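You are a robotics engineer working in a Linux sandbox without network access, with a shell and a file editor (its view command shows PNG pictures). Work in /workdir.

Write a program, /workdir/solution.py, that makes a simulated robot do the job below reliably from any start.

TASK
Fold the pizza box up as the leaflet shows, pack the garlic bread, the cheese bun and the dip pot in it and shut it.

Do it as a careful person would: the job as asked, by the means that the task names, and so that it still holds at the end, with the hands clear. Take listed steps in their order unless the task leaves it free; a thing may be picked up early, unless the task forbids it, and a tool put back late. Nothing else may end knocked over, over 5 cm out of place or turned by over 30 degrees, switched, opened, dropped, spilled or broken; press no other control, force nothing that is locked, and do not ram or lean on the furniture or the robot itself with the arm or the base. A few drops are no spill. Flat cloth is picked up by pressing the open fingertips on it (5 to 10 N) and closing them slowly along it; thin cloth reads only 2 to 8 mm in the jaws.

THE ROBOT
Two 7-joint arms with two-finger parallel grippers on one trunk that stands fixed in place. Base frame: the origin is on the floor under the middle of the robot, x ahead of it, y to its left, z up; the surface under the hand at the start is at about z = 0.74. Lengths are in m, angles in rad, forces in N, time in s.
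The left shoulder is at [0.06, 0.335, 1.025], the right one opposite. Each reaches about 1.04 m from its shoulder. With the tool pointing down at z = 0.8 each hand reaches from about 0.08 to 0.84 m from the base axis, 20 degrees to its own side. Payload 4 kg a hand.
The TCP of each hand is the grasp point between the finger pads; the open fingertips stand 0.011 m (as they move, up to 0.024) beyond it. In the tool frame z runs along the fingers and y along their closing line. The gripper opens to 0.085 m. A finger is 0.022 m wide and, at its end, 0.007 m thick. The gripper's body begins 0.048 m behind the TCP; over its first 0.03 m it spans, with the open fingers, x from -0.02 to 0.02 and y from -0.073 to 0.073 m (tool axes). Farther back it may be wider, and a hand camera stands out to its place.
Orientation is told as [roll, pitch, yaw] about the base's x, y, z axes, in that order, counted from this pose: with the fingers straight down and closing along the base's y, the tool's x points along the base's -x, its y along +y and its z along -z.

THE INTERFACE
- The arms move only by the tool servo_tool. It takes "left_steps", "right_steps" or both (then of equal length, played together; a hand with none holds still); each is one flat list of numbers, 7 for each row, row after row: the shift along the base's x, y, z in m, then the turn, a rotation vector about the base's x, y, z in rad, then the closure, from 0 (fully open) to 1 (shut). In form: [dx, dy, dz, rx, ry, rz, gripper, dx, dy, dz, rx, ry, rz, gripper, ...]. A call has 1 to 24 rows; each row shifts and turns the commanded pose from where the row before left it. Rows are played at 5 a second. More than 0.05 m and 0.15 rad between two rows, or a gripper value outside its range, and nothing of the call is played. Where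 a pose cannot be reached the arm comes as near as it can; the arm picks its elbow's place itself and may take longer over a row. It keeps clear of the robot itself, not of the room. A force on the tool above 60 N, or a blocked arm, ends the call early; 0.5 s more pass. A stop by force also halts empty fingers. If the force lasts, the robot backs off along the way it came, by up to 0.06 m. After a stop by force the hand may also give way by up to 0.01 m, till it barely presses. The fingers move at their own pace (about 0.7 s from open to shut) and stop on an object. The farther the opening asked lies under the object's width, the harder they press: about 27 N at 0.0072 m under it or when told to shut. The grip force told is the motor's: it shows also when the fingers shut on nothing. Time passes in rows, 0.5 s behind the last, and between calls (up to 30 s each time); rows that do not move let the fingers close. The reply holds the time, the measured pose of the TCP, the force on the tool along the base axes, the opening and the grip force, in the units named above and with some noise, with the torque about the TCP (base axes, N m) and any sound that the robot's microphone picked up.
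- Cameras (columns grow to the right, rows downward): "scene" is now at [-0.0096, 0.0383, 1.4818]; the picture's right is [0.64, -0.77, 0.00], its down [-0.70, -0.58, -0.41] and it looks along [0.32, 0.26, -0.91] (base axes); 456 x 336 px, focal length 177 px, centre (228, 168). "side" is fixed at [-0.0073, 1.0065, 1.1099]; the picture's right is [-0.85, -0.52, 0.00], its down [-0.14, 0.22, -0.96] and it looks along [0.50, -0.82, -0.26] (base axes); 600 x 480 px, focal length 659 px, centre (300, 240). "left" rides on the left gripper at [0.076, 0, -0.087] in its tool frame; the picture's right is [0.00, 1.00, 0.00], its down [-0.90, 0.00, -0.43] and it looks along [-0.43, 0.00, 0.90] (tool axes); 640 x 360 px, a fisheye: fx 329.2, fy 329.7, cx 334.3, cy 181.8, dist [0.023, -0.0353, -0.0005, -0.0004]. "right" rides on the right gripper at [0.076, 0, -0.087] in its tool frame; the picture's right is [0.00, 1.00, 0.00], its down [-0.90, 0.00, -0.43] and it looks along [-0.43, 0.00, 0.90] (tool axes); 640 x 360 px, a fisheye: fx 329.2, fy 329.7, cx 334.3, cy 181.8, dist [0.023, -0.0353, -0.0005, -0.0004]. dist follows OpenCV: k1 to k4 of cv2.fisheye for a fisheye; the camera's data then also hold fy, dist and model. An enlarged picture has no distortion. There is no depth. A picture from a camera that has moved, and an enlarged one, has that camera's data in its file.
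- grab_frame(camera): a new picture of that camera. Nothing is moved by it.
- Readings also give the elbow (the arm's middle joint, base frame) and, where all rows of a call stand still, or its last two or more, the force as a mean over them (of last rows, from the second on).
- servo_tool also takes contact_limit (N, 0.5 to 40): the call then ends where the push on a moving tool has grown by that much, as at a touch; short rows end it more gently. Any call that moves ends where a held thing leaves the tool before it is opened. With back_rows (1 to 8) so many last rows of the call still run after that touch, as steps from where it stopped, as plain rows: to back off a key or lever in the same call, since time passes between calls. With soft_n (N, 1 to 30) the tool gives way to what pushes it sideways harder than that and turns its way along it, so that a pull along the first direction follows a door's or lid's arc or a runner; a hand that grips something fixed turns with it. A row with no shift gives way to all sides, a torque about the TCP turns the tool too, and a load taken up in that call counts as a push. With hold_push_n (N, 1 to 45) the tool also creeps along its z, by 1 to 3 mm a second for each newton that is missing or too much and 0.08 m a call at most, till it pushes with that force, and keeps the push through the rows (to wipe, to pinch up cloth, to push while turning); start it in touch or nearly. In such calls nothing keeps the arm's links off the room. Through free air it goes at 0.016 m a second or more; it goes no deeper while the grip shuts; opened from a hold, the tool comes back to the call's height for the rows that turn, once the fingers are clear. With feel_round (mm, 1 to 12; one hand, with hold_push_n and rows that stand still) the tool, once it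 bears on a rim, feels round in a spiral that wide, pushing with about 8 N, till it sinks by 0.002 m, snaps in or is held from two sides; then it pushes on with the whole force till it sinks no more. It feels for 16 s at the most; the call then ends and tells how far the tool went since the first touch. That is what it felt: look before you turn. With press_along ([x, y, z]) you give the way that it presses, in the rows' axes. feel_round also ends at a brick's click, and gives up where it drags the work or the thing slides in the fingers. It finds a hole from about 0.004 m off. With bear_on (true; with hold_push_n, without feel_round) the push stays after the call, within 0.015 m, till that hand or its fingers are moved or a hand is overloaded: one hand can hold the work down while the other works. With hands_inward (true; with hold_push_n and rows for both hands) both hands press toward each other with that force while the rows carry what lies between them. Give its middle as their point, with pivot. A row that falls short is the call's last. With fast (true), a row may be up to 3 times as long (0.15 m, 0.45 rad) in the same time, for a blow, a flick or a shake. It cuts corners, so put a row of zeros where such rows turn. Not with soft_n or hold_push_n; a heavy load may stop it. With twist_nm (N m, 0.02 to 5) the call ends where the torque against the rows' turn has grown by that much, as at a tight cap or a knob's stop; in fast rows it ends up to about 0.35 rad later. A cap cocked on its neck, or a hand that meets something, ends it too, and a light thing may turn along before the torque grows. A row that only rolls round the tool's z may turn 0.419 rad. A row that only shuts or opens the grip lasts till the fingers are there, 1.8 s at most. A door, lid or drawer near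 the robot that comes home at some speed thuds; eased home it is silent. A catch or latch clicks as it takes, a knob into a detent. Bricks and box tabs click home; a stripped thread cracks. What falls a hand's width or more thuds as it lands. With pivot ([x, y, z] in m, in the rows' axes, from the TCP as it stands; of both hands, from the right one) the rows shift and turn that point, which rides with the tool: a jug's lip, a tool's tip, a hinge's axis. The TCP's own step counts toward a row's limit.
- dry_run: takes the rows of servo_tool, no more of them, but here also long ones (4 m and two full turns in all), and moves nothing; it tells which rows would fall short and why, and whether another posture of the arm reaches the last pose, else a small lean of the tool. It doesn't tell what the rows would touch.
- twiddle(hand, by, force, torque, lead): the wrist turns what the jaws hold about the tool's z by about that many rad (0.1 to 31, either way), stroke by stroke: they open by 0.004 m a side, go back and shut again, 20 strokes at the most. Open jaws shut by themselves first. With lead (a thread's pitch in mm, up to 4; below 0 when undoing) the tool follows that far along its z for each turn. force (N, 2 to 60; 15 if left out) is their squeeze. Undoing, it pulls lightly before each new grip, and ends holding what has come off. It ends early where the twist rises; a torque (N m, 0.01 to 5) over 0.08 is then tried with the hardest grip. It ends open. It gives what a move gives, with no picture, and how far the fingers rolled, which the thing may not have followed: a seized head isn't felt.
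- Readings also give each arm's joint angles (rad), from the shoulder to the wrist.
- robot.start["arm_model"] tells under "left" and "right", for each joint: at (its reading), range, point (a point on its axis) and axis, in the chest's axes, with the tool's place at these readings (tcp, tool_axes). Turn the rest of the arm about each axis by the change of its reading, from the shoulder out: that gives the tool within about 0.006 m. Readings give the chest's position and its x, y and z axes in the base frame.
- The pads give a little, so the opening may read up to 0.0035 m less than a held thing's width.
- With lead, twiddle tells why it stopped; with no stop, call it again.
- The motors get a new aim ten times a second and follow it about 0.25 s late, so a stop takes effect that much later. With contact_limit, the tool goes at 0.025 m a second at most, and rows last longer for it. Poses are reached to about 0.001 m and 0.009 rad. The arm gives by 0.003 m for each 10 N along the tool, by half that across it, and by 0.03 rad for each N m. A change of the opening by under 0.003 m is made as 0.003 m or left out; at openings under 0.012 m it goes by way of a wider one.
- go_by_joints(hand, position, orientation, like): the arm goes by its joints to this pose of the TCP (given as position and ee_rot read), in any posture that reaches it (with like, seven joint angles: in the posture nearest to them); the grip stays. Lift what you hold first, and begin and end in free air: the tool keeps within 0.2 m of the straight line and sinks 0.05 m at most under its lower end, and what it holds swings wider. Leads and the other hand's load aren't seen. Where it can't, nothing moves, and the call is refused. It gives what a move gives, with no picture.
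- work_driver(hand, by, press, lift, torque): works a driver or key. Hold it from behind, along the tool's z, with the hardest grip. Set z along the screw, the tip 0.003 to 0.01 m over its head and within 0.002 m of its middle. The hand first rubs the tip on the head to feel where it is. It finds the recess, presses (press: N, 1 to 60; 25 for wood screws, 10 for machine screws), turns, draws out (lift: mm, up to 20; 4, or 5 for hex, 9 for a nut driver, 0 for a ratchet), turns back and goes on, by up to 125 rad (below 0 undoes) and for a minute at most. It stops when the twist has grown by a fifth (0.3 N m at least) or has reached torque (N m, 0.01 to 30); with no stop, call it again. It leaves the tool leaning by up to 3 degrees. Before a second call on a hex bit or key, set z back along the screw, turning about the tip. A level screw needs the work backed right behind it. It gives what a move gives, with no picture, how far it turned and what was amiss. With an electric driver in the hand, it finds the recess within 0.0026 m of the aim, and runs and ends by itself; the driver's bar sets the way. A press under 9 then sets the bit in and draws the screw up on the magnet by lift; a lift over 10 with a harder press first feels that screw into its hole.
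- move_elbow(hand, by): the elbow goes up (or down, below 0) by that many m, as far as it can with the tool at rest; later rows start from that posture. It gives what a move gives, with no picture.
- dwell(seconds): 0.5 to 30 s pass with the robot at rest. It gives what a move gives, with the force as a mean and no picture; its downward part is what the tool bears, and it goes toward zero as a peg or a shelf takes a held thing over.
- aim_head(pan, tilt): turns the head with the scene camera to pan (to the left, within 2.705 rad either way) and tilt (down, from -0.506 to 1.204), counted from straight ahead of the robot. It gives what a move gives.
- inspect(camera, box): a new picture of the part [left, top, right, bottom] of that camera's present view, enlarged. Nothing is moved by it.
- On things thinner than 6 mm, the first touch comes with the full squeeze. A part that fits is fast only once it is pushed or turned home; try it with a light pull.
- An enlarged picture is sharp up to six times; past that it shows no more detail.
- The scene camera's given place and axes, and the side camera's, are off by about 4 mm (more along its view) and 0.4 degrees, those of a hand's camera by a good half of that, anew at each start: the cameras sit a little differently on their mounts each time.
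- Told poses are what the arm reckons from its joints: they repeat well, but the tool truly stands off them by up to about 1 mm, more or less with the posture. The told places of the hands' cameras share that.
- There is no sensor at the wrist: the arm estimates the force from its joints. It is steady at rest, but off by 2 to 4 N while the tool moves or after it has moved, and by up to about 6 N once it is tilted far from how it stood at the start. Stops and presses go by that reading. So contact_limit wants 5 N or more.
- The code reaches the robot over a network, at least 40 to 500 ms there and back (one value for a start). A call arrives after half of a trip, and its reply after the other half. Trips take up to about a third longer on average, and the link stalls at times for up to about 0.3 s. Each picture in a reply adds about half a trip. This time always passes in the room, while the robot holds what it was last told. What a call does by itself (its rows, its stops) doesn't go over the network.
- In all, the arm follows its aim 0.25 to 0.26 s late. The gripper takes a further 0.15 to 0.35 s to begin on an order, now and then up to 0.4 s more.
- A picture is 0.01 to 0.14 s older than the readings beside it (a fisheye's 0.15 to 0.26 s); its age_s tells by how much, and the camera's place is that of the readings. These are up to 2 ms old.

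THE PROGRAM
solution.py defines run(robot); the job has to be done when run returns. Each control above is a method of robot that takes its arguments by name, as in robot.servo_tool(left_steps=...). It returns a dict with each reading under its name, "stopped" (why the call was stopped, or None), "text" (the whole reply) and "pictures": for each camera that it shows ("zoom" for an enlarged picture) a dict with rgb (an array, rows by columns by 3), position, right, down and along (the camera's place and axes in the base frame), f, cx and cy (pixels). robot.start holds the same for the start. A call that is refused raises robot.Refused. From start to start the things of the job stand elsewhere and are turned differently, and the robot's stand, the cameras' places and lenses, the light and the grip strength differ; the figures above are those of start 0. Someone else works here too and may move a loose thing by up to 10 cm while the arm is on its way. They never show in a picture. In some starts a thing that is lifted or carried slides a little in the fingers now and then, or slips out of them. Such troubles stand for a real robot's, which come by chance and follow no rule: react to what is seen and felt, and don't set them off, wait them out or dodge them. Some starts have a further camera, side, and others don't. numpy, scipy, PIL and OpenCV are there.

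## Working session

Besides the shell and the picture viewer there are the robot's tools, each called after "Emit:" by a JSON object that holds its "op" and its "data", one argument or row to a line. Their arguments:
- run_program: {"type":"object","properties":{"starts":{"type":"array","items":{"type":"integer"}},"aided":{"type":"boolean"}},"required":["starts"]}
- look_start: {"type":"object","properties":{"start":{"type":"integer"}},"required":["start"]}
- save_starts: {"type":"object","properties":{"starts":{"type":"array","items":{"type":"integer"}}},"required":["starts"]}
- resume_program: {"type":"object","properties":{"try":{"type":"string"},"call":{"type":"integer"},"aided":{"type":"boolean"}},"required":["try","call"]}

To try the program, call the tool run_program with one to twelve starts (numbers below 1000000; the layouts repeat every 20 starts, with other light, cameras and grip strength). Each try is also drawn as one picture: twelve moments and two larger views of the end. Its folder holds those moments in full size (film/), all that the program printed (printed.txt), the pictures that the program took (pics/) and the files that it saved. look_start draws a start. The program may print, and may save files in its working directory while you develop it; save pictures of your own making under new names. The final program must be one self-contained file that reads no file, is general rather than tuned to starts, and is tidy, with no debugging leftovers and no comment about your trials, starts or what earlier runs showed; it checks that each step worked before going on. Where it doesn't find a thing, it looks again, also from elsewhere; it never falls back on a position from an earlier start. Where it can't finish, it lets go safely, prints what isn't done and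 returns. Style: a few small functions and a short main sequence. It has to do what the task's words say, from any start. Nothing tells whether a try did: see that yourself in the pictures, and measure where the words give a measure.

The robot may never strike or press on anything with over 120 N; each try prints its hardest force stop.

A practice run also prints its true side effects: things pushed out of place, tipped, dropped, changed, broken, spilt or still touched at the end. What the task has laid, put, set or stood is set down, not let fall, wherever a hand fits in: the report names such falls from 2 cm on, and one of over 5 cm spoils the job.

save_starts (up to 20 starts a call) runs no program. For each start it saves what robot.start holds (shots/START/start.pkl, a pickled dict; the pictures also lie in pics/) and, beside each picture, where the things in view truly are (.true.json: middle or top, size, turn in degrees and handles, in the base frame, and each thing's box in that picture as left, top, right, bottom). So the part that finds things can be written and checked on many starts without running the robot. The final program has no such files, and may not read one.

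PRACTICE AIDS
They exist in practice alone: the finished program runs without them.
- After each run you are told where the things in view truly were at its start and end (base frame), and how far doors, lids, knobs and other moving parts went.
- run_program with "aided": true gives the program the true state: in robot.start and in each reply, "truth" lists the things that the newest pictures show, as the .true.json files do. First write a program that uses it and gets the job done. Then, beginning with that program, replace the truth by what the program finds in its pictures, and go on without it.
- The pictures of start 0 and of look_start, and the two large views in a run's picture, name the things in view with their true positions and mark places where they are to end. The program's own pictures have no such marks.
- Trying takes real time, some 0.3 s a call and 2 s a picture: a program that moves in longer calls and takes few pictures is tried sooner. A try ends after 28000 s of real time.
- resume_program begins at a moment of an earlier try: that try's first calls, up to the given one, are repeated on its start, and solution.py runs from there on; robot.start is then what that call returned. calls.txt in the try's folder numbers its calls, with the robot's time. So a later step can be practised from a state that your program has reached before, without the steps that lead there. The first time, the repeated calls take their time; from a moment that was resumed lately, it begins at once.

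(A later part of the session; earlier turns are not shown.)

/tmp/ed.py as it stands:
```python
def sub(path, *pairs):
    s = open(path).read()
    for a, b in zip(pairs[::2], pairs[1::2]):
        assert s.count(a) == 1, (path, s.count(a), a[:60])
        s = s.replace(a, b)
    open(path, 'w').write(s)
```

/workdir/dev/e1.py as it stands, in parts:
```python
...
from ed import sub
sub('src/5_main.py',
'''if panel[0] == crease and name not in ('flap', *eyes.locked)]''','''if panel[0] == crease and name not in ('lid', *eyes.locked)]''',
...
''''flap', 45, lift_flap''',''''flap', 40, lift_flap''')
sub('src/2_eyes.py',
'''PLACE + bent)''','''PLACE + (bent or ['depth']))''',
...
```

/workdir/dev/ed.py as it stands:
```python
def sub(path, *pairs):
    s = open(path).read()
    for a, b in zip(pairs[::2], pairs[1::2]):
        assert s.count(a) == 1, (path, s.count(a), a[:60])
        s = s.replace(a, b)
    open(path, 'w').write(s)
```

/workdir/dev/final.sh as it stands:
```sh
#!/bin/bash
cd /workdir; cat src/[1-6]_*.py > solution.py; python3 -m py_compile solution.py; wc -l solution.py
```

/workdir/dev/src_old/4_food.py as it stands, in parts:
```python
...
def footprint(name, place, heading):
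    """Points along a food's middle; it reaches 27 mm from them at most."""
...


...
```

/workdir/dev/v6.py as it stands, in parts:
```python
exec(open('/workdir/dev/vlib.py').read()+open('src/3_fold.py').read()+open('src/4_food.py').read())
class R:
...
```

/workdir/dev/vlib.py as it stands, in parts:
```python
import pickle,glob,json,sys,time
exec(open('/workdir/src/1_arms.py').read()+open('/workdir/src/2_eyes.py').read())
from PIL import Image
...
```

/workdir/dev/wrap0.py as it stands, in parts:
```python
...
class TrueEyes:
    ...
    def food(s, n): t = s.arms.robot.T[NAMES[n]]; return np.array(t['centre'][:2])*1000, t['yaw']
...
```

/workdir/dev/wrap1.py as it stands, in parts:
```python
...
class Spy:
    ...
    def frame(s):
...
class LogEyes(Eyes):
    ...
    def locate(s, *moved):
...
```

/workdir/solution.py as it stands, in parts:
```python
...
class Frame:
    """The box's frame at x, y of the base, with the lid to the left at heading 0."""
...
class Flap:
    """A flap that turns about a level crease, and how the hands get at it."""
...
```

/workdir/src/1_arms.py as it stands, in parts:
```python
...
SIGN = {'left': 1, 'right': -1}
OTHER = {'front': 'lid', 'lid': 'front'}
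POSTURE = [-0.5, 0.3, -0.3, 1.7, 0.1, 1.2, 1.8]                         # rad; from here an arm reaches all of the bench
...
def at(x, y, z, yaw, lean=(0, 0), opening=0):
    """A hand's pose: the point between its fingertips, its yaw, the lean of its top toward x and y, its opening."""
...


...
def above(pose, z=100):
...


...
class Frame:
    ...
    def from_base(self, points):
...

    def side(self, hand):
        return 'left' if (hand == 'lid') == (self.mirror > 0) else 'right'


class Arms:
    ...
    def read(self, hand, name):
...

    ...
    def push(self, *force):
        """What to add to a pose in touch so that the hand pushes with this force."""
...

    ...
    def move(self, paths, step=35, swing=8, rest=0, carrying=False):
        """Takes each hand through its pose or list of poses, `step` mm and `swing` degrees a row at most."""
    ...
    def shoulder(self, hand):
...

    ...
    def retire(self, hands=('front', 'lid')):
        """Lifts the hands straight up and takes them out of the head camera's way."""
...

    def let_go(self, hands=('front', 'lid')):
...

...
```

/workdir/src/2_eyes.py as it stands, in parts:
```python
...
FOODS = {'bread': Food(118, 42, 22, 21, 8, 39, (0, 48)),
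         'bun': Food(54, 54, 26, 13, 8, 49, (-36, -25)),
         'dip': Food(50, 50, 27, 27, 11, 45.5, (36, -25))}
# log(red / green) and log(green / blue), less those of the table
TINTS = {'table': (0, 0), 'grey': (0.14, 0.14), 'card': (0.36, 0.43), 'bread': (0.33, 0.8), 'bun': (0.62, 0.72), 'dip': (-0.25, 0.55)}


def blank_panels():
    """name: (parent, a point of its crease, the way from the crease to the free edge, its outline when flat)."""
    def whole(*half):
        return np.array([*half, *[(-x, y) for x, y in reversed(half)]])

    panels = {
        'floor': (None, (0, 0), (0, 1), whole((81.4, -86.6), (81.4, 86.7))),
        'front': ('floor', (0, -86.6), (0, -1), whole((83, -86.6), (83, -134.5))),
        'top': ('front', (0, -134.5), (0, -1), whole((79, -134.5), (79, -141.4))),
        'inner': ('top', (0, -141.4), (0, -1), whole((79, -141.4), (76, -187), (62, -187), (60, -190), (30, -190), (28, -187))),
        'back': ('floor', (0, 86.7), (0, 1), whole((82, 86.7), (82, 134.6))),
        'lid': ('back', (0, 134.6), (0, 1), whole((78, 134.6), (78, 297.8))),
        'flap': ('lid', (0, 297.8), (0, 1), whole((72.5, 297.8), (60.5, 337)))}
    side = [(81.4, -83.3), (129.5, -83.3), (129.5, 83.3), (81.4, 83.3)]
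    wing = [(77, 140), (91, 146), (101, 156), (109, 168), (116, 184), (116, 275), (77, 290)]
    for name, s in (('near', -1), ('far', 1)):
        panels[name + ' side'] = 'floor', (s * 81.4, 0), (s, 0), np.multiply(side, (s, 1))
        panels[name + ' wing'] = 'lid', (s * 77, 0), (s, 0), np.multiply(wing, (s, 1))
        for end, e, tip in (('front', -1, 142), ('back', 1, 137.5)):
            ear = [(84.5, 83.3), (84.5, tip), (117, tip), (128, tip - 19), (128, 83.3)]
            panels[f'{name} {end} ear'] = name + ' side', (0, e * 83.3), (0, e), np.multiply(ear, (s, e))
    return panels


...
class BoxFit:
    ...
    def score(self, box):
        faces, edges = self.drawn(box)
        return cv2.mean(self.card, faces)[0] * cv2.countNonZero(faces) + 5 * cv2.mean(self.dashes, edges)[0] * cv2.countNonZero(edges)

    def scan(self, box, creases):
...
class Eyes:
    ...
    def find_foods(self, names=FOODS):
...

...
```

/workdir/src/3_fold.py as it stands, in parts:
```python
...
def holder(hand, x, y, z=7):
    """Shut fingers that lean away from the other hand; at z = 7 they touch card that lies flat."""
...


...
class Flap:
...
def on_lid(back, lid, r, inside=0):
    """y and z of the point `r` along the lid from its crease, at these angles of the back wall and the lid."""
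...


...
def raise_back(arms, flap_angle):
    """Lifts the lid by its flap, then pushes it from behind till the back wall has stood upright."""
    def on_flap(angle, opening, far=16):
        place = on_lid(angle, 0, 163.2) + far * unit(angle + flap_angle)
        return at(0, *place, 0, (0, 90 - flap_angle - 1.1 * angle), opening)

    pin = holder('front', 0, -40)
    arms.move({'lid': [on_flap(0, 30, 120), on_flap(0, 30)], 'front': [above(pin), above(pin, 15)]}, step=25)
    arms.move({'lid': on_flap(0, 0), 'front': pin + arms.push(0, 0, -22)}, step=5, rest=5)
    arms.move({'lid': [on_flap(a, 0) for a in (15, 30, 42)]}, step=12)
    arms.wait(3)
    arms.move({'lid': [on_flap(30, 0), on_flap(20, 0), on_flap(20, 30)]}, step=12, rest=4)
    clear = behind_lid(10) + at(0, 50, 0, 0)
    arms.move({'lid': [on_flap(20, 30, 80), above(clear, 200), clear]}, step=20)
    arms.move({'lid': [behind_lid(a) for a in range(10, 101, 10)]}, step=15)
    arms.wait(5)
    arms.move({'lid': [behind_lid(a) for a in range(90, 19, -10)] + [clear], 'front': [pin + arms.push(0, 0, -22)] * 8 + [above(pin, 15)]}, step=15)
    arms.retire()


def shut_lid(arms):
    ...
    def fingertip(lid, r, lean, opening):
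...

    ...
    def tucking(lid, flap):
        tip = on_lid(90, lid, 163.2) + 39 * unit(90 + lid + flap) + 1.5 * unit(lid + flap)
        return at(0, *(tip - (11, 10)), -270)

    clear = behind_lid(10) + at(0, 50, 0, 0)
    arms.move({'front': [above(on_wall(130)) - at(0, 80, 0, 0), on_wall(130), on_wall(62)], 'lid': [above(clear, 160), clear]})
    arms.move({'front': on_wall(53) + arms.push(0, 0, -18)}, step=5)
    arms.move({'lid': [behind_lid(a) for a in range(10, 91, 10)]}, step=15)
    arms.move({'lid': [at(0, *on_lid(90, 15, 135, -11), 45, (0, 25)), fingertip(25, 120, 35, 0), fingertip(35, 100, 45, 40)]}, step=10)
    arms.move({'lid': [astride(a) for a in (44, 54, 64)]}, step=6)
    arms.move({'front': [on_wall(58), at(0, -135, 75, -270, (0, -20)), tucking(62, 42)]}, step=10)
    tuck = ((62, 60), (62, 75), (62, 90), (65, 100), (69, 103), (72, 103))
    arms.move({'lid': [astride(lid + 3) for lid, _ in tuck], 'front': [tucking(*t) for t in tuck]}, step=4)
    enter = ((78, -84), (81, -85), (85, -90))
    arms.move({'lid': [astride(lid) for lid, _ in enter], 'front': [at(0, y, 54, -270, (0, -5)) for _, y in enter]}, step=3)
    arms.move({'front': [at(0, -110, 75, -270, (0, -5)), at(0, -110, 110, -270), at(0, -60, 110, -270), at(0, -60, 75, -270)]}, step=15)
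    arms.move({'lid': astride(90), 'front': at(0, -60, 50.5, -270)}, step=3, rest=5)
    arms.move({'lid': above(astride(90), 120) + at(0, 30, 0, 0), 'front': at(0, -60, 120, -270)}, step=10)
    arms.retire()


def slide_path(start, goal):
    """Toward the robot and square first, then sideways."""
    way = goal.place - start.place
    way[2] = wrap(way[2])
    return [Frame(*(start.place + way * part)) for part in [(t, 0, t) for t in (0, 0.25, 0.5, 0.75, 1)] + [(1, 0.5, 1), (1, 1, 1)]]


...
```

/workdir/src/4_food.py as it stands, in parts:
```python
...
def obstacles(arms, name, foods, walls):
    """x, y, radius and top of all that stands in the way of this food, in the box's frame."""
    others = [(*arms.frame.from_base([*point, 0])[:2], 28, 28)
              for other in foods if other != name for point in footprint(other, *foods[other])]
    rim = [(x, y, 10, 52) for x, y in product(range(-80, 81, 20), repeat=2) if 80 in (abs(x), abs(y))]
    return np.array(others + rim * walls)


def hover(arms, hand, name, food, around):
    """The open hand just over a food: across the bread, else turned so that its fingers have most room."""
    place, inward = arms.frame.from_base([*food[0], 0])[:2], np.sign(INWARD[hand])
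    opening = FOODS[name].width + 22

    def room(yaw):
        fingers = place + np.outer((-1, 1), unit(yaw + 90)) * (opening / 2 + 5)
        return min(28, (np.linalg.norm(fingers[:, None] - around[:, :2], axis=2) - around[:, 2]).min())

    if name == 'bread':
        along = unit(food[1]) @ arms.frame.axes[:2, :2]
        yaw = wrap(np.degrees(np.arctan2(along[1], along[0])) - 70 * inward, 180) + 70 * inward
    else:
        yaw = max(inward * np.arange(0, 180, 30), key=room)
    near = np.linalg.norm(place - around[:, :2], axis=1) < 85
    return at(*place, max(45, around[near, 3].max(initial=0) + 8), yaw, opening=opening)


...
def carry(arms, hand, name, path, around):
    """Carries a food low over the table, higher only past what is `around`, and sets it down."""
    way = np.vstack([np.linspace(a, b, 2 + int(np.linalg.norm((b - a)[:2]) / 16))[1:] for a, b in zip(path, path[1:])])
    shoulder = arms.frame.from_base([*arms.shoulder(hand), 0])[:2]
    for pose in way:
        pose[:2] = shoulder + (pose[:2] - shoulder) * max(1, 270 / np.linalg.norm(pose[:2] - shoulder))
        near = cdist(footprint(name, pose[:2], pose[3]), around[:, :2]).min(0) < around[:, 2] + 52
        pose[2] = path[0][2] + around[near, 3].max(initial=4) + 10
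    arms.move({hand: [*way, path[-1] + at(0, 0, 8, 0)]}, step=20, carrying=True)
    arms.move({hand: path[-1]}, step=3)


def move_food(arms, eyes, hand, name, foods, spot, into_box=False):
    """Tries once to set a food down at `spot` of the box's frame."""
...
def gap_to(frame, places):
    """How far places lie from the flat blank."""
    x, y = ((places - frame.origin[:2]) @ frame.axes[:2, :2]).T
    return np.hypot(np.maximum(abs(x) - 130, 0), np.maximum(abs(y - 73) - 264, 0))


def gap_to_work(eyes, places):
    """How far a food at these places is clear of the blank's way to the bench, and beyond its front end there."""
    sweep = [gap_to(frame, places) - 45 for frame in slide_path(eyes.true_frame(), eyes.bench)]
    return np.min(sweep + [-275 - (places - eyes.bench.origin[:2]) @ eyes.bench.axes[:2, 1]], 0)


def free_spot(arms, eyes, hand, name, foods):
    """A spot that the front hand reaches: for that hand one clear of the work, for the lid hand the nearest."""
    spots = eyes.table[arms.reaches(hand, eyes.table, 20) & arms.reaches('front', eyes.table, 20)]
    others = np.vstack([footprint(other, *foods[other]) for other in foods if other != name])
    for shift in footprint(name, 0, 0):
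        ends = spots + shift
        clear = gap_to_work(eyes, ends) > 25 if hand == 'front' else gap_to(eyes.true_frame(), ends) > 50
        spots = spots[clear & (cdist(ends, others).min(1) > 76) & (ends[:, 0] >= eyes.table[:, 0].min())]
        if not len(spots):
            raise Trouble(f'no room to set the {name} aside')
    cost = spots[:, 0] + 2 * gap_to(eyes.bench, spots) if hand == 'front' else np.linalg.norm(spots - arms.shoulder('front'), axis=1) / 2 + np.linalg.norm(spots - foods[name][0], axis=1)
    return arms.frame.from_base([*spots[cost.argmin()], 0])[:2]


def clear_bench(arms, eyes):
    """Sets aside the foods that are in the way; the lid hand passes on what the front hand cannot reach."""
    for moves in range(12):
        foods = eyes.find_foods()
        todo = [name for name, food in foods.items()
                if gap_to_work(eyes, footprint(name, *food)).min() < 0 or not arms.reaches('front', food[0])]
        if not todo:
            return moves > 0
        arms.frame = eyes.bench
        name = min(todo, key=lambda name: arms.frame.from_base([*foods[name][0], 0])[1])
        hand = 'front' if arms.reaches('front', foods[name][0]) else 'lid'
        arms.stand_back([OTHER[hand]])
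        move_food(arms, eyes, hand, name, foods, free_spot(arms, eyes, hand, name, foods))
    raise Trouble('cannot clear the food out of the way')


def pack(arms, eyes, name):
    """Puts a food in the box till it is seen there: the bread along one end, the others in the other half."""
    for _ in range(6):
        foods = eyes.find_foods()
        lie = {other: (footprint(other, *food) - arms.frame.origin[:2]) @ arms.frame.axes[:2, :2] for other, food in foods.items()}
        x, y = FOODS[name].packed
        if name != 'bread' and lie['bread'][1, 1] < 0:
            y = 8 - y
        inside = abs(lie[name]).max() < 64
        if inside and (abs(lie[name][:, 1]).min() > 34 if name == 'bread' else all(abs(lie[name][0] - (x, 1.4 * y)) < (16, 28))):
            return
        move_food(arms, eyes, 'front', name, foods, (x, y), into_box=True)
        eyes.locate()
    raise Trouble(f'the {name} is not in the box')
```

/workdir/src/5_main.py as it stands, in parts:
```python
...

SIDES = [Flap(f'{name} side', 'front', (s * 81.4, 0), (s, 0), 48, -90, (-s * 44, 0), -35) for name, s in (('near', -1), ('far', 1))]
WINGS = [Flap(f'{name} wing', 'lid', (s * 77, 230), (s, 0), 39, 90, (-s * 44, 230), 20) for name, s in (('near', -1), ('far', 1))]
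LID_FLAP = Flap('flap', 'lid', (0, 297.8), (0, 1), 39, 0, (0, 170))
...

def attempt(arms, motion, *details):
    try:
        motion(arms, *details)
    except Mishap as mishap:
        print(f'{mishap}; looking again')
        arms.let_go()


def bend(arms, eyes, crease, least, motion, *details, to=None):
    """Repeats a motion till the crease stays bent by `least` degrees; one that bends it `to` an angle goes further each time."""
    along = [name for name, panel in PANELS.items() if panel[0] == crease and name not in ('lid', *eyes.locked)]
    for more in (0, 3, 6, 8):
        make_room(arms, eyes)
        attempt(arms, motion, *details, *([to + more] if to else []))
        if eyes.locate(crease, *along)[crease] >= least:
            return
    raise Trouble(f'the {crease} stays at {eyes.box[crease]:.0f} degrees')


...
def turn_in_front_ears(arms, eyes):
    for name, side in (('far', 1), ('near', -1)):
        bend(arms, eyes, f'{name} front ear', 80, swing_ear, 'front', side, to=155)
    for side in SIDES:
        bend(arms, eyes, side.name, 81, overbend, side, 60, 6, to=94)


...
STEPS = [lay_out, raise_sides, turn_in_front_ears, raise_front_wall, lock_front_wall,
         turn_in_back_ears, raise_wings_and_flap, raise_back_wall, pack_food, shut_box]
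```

View /workdir/runs/078_start57/film.png

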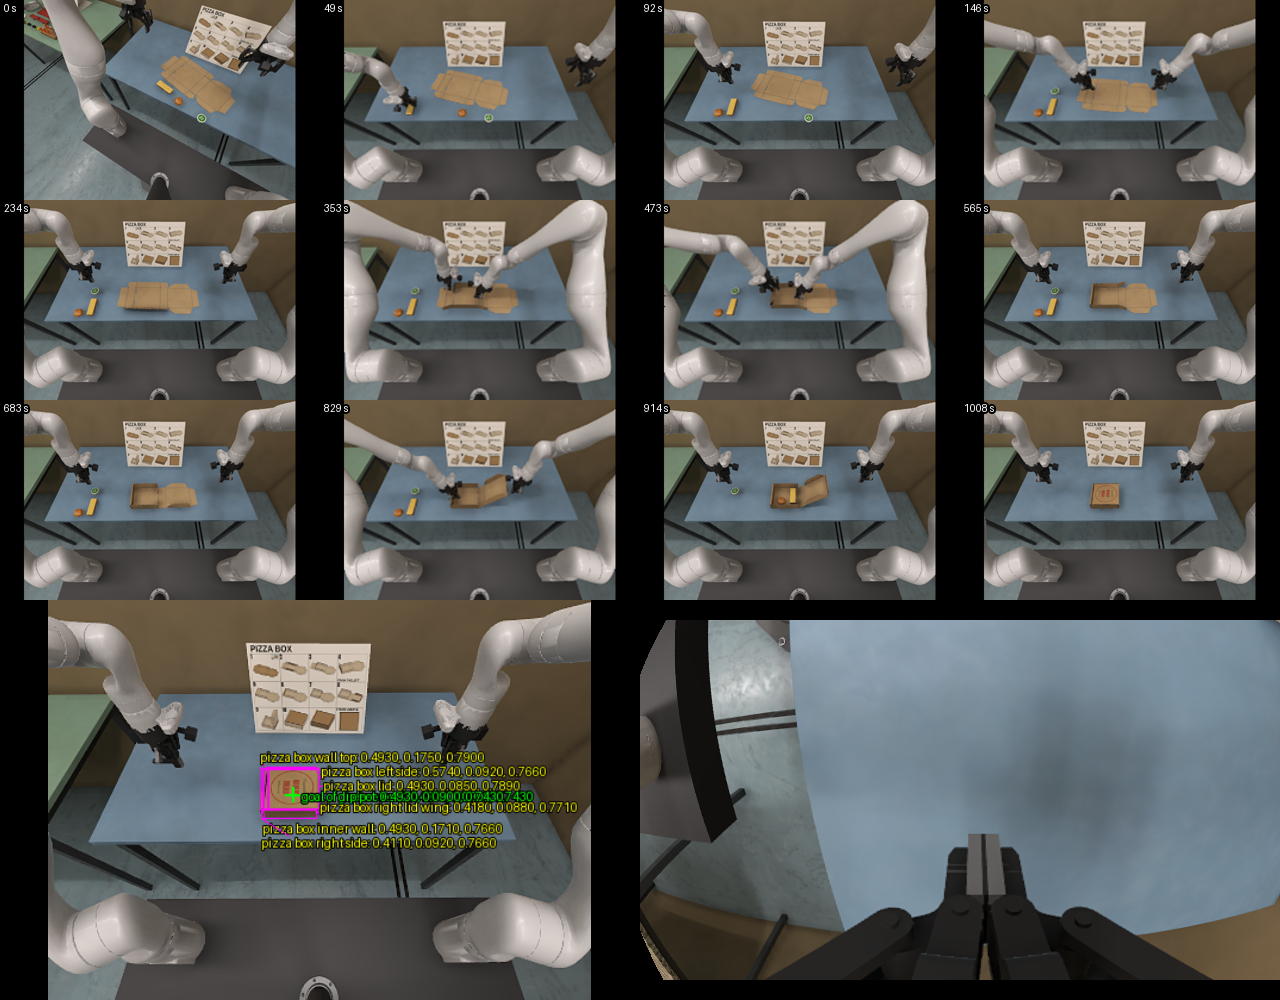

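```bash
cd /workdir && python3 - <<'E'
import sys; sys.path.insert(0,'dev')
from ed import sub
sub('src/4_food.py',
'''    cost = spots[:, 0] + 2 * gap_to(eyes.bench, spots) if hand == 'front' else np.linalg.norm(spots - arms.shoulder('front'), axis=1) / 2 + np.linalg.norm(spots - foods[name][0], axis=1)
''','''    if hand == 'front':
        cost = spots[:, 0] + 2 * gap_to(eyes.bench, spots)
    else:
        cost = cdist(spots, [arms.shoulder('front'), foods[name][0]]) @ (0.5, 1)
''',
'''def pack(arms, eyes, name):''','''def nudge_box(arms, by=45):
    """Drags the empty box by its floor, so that a finger fits between its front wall and what lies there."""
    pin = holder('front', 0, -40)
    arms.move({'front': [above(pin), above(pin, 15)]})
    arms.move({'front': [pin + arms.push(0, 0, -15) + at(0, y, 0, 0) for y in (0, by)]}, step=5)
    arms.retire(['front'])


def pack(arms, eyes, name):''',
'''        lie = {other: (footprint(other, *food) - arms.frame.origin[:2]) @ arms.frame.axes[:2, :2] for other, food in foods.items()}
        x, y = FOODS[name].packed
        if name != 'bread' and lie['bread'][1, 1] < 0:
            y = 8 - y
        inside = abs(lie[name]).max() < 64
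        if inside and (abs(lie[name][:, 1]).min() > 34 if name == 'bread' else all(abs(lie[name][0] - (x, 1.4 * y)) < (16, 28))):
            return
        move_food(arms, eyes, 'front', name, foods, (x, y), into_box=True)
        eyes.locate()
''','''        lie, bread = (arms.frame.seen(footprint(which, *foods[which])) for which in (name, 'bread'))
        x, y = FOODS[name].packed
        if name != 'bread' and bread[1, 1] < 0:
            y = 8 - y
        in_place = abs(lie[:, 1]).min() > 34 if name == 'bread' else all(abs(lie[0] - (x, 1.4 * y)) < (16, 28))
        if in_place and abs(lie).max() < 64:
            return
        if name == 'bread' and -145 < lie[:, 1].max() < -88:
            attempt(arms, nudge_box)
        else:
            move_food(arms, eyes, 'front', name, foods, (x, y), into_box=True)
        eyes.locate()
''',
'''    x, y = ((places - frame.origin[:2]) @ frame.axes[:2, :2]).T
''','''    x, y = frame.seen(places).T
''',
'''[-275 - (places - eyes.bench.origin[:2]) @ eyes.bench.axes[:2, 1]]''','''[-275 - eyes.bench.seen(places)[:, 1]]''',
'''(*arms.frame.from_base([*point, 0])[:2], 28, 28)''','''(*arms.frame.seen(point), 28, 28)''',
'''arms.frame.from_base([*food[0], 0])[:2], np.sign''','''arms.frame.seen(food[0]), np.sign''',
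'''arms.frame.from_base([*arms.shoulder(hand), 0])[:2]''','''arms.frame.seen(arms.shoulder(hand))''',
'''arms.frame.from_base([*spots[cost.argmin()], 0])[:2]''','''arms.frame.seen(spots[cost.argmin()])''',
'''arms.frame.from_base([*foods[name][0], 0])[1])''','''arms.frame.seen(foods[name][0])[1])''')
s=open('src/4_food.py').read().replace('.seen(','.on_table('); open('src/4_food.py','w').write(s)
sub('src/1_arms.py','''    def side(self, hand):''','''    def on_table(self, places):
        """x and y in this frame of places given by the base's x and y."""
        return (places - self.origin[:2]) @ self.axes[:2, :2]

    def side(self, hand):''')
a='''def attempt(arms, motion, *details):
    try:
        motion(arms, *details)
    except Mishap as mishap:
        print(f'{mishap}; looking again')
        arms.let_go()


'''
sub('src/5_main.py',a,'')
s=open('src/1_arms.py').read().rstrip('\n')+'\n\n\n'+a.replace('*details):\n','*details):\n    """Makes a motion; if it is cut short, the hands let go and the caller\'s next look tells what is left to do."""\n',1)
open('src/1_arms.py','w').write(s)
E
cat > dev/x1.py <<'E'

def experiment(arms, eyes):
    foods = eyes.find_foods()
    move_food(arms, eyes, 'front', 'bread', foods, (0, -150))
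    nudge_box(arms, -38); eyes.locate()
    print('bread at', arms.frame.on_table(eyes.find_foods()['bread'][0]))
    for step in STEPS[8:]:
        print(f'\n== {step.__name__}', end=': '); step(arms, eyes)
E
sed -i "s/nudge_box(arms, -38)/nb(arms)/" dev/x1.py; cat >> dev/x1.py <<'E'
def nb(arms):
    pin = holder('front', 0, 10)
    arms.move({'front': [above(pin), above(pin, 15)]})
    arms.move({'front': [pin + arms.push(0, 0, -15) + at(0, y, 0, 0) for y in (0, -42)]}, step=5)
    arms.retire(['front'])
E
EXP=x1.py dev/mk.sh wrap1.py 99 078_start52 371; ls runs/078_start52/state*
```

```text
runs/078_start52/state_0.pkl
runs/078_start52/state_158.pkl
runs/078_start52/state_206.pkl
runs/078_start52/state_223.pkl
runs/078_start52/state_261.pkl
runs/078_start52/state_285.pkl
runs/078_start52/state_354.pkl
runs/078_start52/state_371.pkl
runs/078_start52/state_433.pkl
runs/078_start52/state_89.pkl
```

Emit:
{"op": "resume_program", "data": {
  "try": "078_start52",
  "call": 371,
  "aided": true
}}

```text
start 52: the program ran to its end; ended at 1070 s after 112 calls; force stops 0; side effects: none; picture: runs/079_start52/film.png
truly, at the start (base frame, m): pizza box middle [0.462, 0.018, 0.741], turned -4.0 degrees; garlic bread middle [0.308, 0.176, 0.751], turned -97.0 degrees; pizza box inside top [0.462, 0.02, 0.743], turned -4.0 degrees; cheese bun middle [0.381, -0.257, 0.753], turned 124.0 degrees; dip pot middle [0.282, -0.022, 0.753], turned 155.0 degrees; pizza box lid middle [0.478, 0.234, 0.741], turned to 0.0 degrees (shut 90.0, open 0.0); pizza box right lid wing middle [0.574, 0.23, 0.741], turned to 0.0 degrees (shut 90.0, open 0.0); pizza box back wall middle [0.471, 0.129, 0.741], turned to -0.0 degrees (shut 90.0, open 0.0);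 pizza box right back ear middle [0.576, 0.12, 0.741], turned to 0.0 degrees (shut 90.0, open 0.0); pizza box left lid wing middle [0.383, 0.244, 0.741], turned to 0.0 degrees (shut 90.0, open 0.0); pizza box lid flap middle [0.486, 0.334, 0.741], turned to 0.0 degrees (shut 90.0, open 0.0); pizza box left back ear middle [0.365, 0.136, 0.741], turned to 0.0 degrees (shut 90.0, open 0.0); pizza box right side middle [0.568, 0.01, 0.741], turned to 0.0 degrees (shut 90.0, open 0.0); pizza box left side middle [0.357, 0.026, 0.741], turned to 0.0 degrees (shut 90.0, open 0.0); pizza box inner wall middle [0.45, -0.147, 0.741], turned to 0.0 degrees (shut 90.0, open 0.0); pizza box wall top middle [0.452, -0.12, 0.741], turned to -0.0 degrees (shut 90.0, open 0.0)
truly, at the end (base frame, m): pizza box middle [0.449, -0.08, 0.741], turned -3.0 degrees; garlic bread middle [0.452, -0.031, 0.754], turned -2.0 degrees; pizza box inside top [0.449, -0.079, 0.743], turned -3.0 degrees; cheese bun middle [0.41, -0.103, 0.756], turned 122.0 degrees; dip pot middle [0.482, -0.106, 0.756], turned 155.0 degrees; pizza box wall top middle [0.445, -0.164, 0.79], turned to 89.7 degrees (shut 90.0, open 0.0); pizza box front wall middle [0.445, -0.167, 0.766], turned to 89.4 degrees (shut 90.0, open 0.0); pizza box inner wall middle [0.445, -0.16, 0.766], turned to 89.5 degrees (shut 90.0, open 0.0); pizza box lid flap middle [0.446, -0.155, 0.77], turned to 87.1 degrees (shut 90.0, open 0.0); pizza box left front ear middle [0.393, -0.161, 0.766], turned to 89.6 degrees (shut 90.0, open 0.0); pizza box right front ear middle [0.497, -0.166, 0.765], turned to 89.6 degrees (shut 90.0, open 0.0); pizza box lid middle [0.45, -0.073, 0.79], turned to 92.4 degrees (shut 90.0, open 0.0);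 pizza box right lid wing middle [0.524, -0.08, 0.771], turned to 96.5 degrees (shut 90.0, open 0.0); pizza box left lid wing middle [0.374, -0.073, 0.771], turned to 95.3 degrees (shut 90.0, open 0.0); pizza box right side middle [0.53, -0.084, 0.766], turned to 90.6 degrees (shut 90.0, open 0.0); pizza box left side middle [0.368, -0.076, 0.766], turned to 89.2 degrees (shut 90.0, open 0.0)
truly, parts that move: pizza box lid turns from 90 (shut) to 0 (open) degrees: 0 at the start, -1.2 to 92.4 on the way, 92.4 at the end; pizza box right lid wing turns from 90 (shut) to 0 (open) degrees: 0 at the start, 0 to 165.3 on the way, 96.5 at the end; pizza box back wall turns from 90 (shut) to 0 (open) degrees: -0 at the start, -0.1 to 90.7 on the way, 87.4 at the end; pizza box right back ear turns from 90 (shut) to 0 (open) degrees: 0 at the start, -67.3 to 159.4 on the way, 89.4 at the end; pizza box left lid wing turns from 90 (shut) to 0 (open) degrees: 0 at the start, 0 to 163.4 on the way, 95.3 at the end; pizza box lid flap turns from 90 (shut) to 0 (open) degrees: 0 at the start, 0 to 119.8 on the way, 87.1 at the end; pizza box left back ear turns from 90 (shut) to 0 (open) degrees: 0 at the start, -46.3 to 160 on the way, 89.4 at the end; pizza box right side turns from 90 (shut) to 0 (open) degrees: 0 at the start, 0 to 157.5 on the way, 90.6 at the end
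#383 f bread 0.02 g1.1; #394 d[  0 -35   1] err[-1.3 -1.4  1.2] flap=51/60; bread at [ -10.1 -109.3]

== pack_food: #402 d[ 0 44 -1] err[-1.8  0.3  0.6]; #414 f bread 0.01 g1.0; #421 err[-1.4  0.2  0.5]; #434 f bun 0.01 g1.4; #442 err[-1.4  0.2  0.3]; #455 f dip 0.00 g6.2; #463 err[-1.4  0.2  0.3]; 
== shut_box: !472 stopped in row 4 (left hand): HTL; #483 err[-1.6  3.2  0. ] back=106/87 lid=72/92 nw=114/95 fbe=104/89;
```

```bash
cd /workdir && dev/final.sh && (python3 -m pyflakes solution.py 2>&1 | head); awk 'length>130{print FNR": "length}' solution.py; python3 - <<'E'
import ast,re
s=open('/workdir/solution.py').read(); t=ast.parse(s)
names=[n.name for n in ast.walk(t) if isinstance(n,(ast.FunctionDef,ast.ClassDef))]+[x.id for n in t.body if isinstance(n,ast.Assign) for x in n.targets if isinstance(x,ast.Name)]+[a.asname or a.name for n in t.body if isinstance(n,(ast.Import,ast.ImportFrom)) for a in n.names]
print('unused:',[n for n in names if len(re.findall(r'\b'+n+r'\b',s))<2])
print(re.findall(r'.*(?:truth|pickle|open\().*',s))
print([i for i,l in enumerate(s.split('\n')) if l.startswith('# ---') and s.split('\n')[i-2:i]!=['','']])
E
```

```text
1083 solution.py
python3.13: No module named pyflakes
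246: 134
412: 134
736: 148
762: 135
769: 136
779: 131
962: 132
unused: ['run']
[]
[544]
```

```bash
cd /workdir && python3 - <<'E'
import sys; sys.path.insert(0,'dev')
from ed import sub
sub('src/2_eyes.py',
"""'card': (0.36, 0.43), 'bread'""","""'card': (0.36, 0.43),
         'bread'""",
"""        return cv2.mean(self.card, faces)[0] * cv2.countNonZero(faces) + 5 * cv2.mean(self.dashes, edges)[0] * cv2.countNonZero(edges)
""","""        return sum(weight * cv2.mean(layer, mask)[0] * cv2.countNonZero(mask)
                   for weight, layer, mask in ((1, self.card, faces), (5, self.dashes, edges)))
""")
sub('src/3_fold.py',
"""+ [clear], 'front': [pin + arms.push(0, 0, -22)] * 8""","""+ [clear],
               'front': [pin + arms.push(0, 0, -22)] * 8""",
"""    arms.move({'lid': [at(0, *on_lid(90, 15, 135, -11), 45, (0, 25)), fingertip(25, 120, 35, 0), fingertip(35, 100, 45, 40)]}, step=10)
""","""    over = [at(0, *on_lid(90, 15, 135, -11), 45, (0, 25)), fingertip(25, 120, 35, 0), fingertip(35, 100, 45, 40)]
    arms.move({'lid': over}, step=10)
""",
"""    arms.move({'front': [at(0, -110, 75, -270, (0, -5)), at(0, -110, 110, -270), at(0, -60, 110, -270), at(0, -60, 75, -270)]}, step=15)
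""","""    onto_lid = [at(0, y, z, -270) for y, z in ((-110, 110), (-60, 110), (-60, 75))]
    arms.move({'front': [at(0, -110, 75, -270, (0, -5)), *onto_lid]}, step=15)
""",
"""    return [Frame(*(start.place + way * part)) for part in [(t, 0, t) for t in (0, 0.25, 0.5, 0.75, 1)] + [(1, 0.5, 1), (1, 1, 1)]]
""","""    parts = [(t, 0, t) for t in (0, 0.25, 0.5, 0.75, 1)] + [(1, 0.5, 1), (1, 1, 1)]
    return [Frame(*(start.place + way * part)) for part in parts]
""")
sub('src/5_main.py','''"""Repeats a motion till the crease stays bent by `least` degrees; one that bends it `to` an angle goes further each time."""''',
'''"""Repeats a motion till the crease stays bent by `least` degrees; a motion `to` an angle goes further each time."""''')
for f in ('1_arms','2_eyes','3_fold','4_food','5_main'):
    p=f'src/{f}.py'; s=open(p).read().rstrip('\n')+'\n\n\n'; open(p,'w').write(s)
s=open('src/6_run.py').read().lstrip('\n'); open('src/6_run.py','w').write(s)
E
dev/final.sh && awk 'length>130{print FNR": "length}' solution.py; grep -c -Pzo '\n\n\n\n' solution.py; tail -22 solution.py
```

```text
1091 solution.py
970: 132
0
        box = eyes.locate('lid', 'back')
        if box['back'] + box['lid'] > 170:
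            return
    raise Trouble('the lid does not stay shut')


STEPS = [lay_out, raise_sides, turn_in_front_ears, raise_front_wall, lock_front_wall,
         turn_in_back_ears, raise_wings_and_flap, raise_back_wall, pack_food, shut_box]


def run(robot):
    arms = Arms(robot)
    eyes = Eyes(arms)
    for done, step in enumerate(STEPS):
        try:
            step(arms, eyes)
        except (Trouble, robot.Refused) as trouble:
            print(f'Stopped: {trouble}. Not done:', ', '.join(left.__name__.replace('_', ' ') for left in STEPS[done:]))
            with suppress(Trouble, robot.Refused):
                arms.let_go()
            return
    print('The box is folded, packed and shut.')
```

```bash
cd /workdir && sed -n 970p solution.py; python3 - <<'E'
import sys; sys.path.insert(0,'dev')
from ed import sub
sub('src/5_main.py',
"""WINGS = [Flap(f'{name} wing', 'lid', (s * 77, 230), (s, 0), 39, 90, (-s * 44, 230), 20) for name, s in (('near', -1), ('far', 1))]""",
"""WINGS = [Flap(f'{name} wing', 'lid', (s * 77, 230), (s, 0), 39, 90, (-s * 44, 230), 20) for name, s in NEAR_FAR]""",
"""-35) for name, s in (('near', -1), ('far', 1))]""","""-35) for name, s in NEAR_FAR]""")
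s=open('src/5_main.py').read().replace("in (('far', 1), ('near', -1)):","in reversed(NEAR_FAR):"); open('src/5_main.py','w').write(s)
sub('src/2_eyes.py',"    for name, s in (('near', -1), ('far', 1)):","    for name, s in NEAR_FAR:")
sub('src/1_arms.py',"OTHER = {","NEAR_FAR = (('near', -1), ('far', 1))                                   # the box's sides and the signs of their x\nOTHER = {")
E
dev/final.sh && awk 'length>130{print FNR": "length}' solution.py; python3 -c "import solution"; cp solution.py dev/final_v1.py
```

```text
SIDES = [Flap(f'{name} side', 'front', (s * 81.4, 0), (s, 0), 48, -90, (-s * 44, 0), -35) for name, s in (('near', -1), ('far', 1))]
1092 solution.py
```

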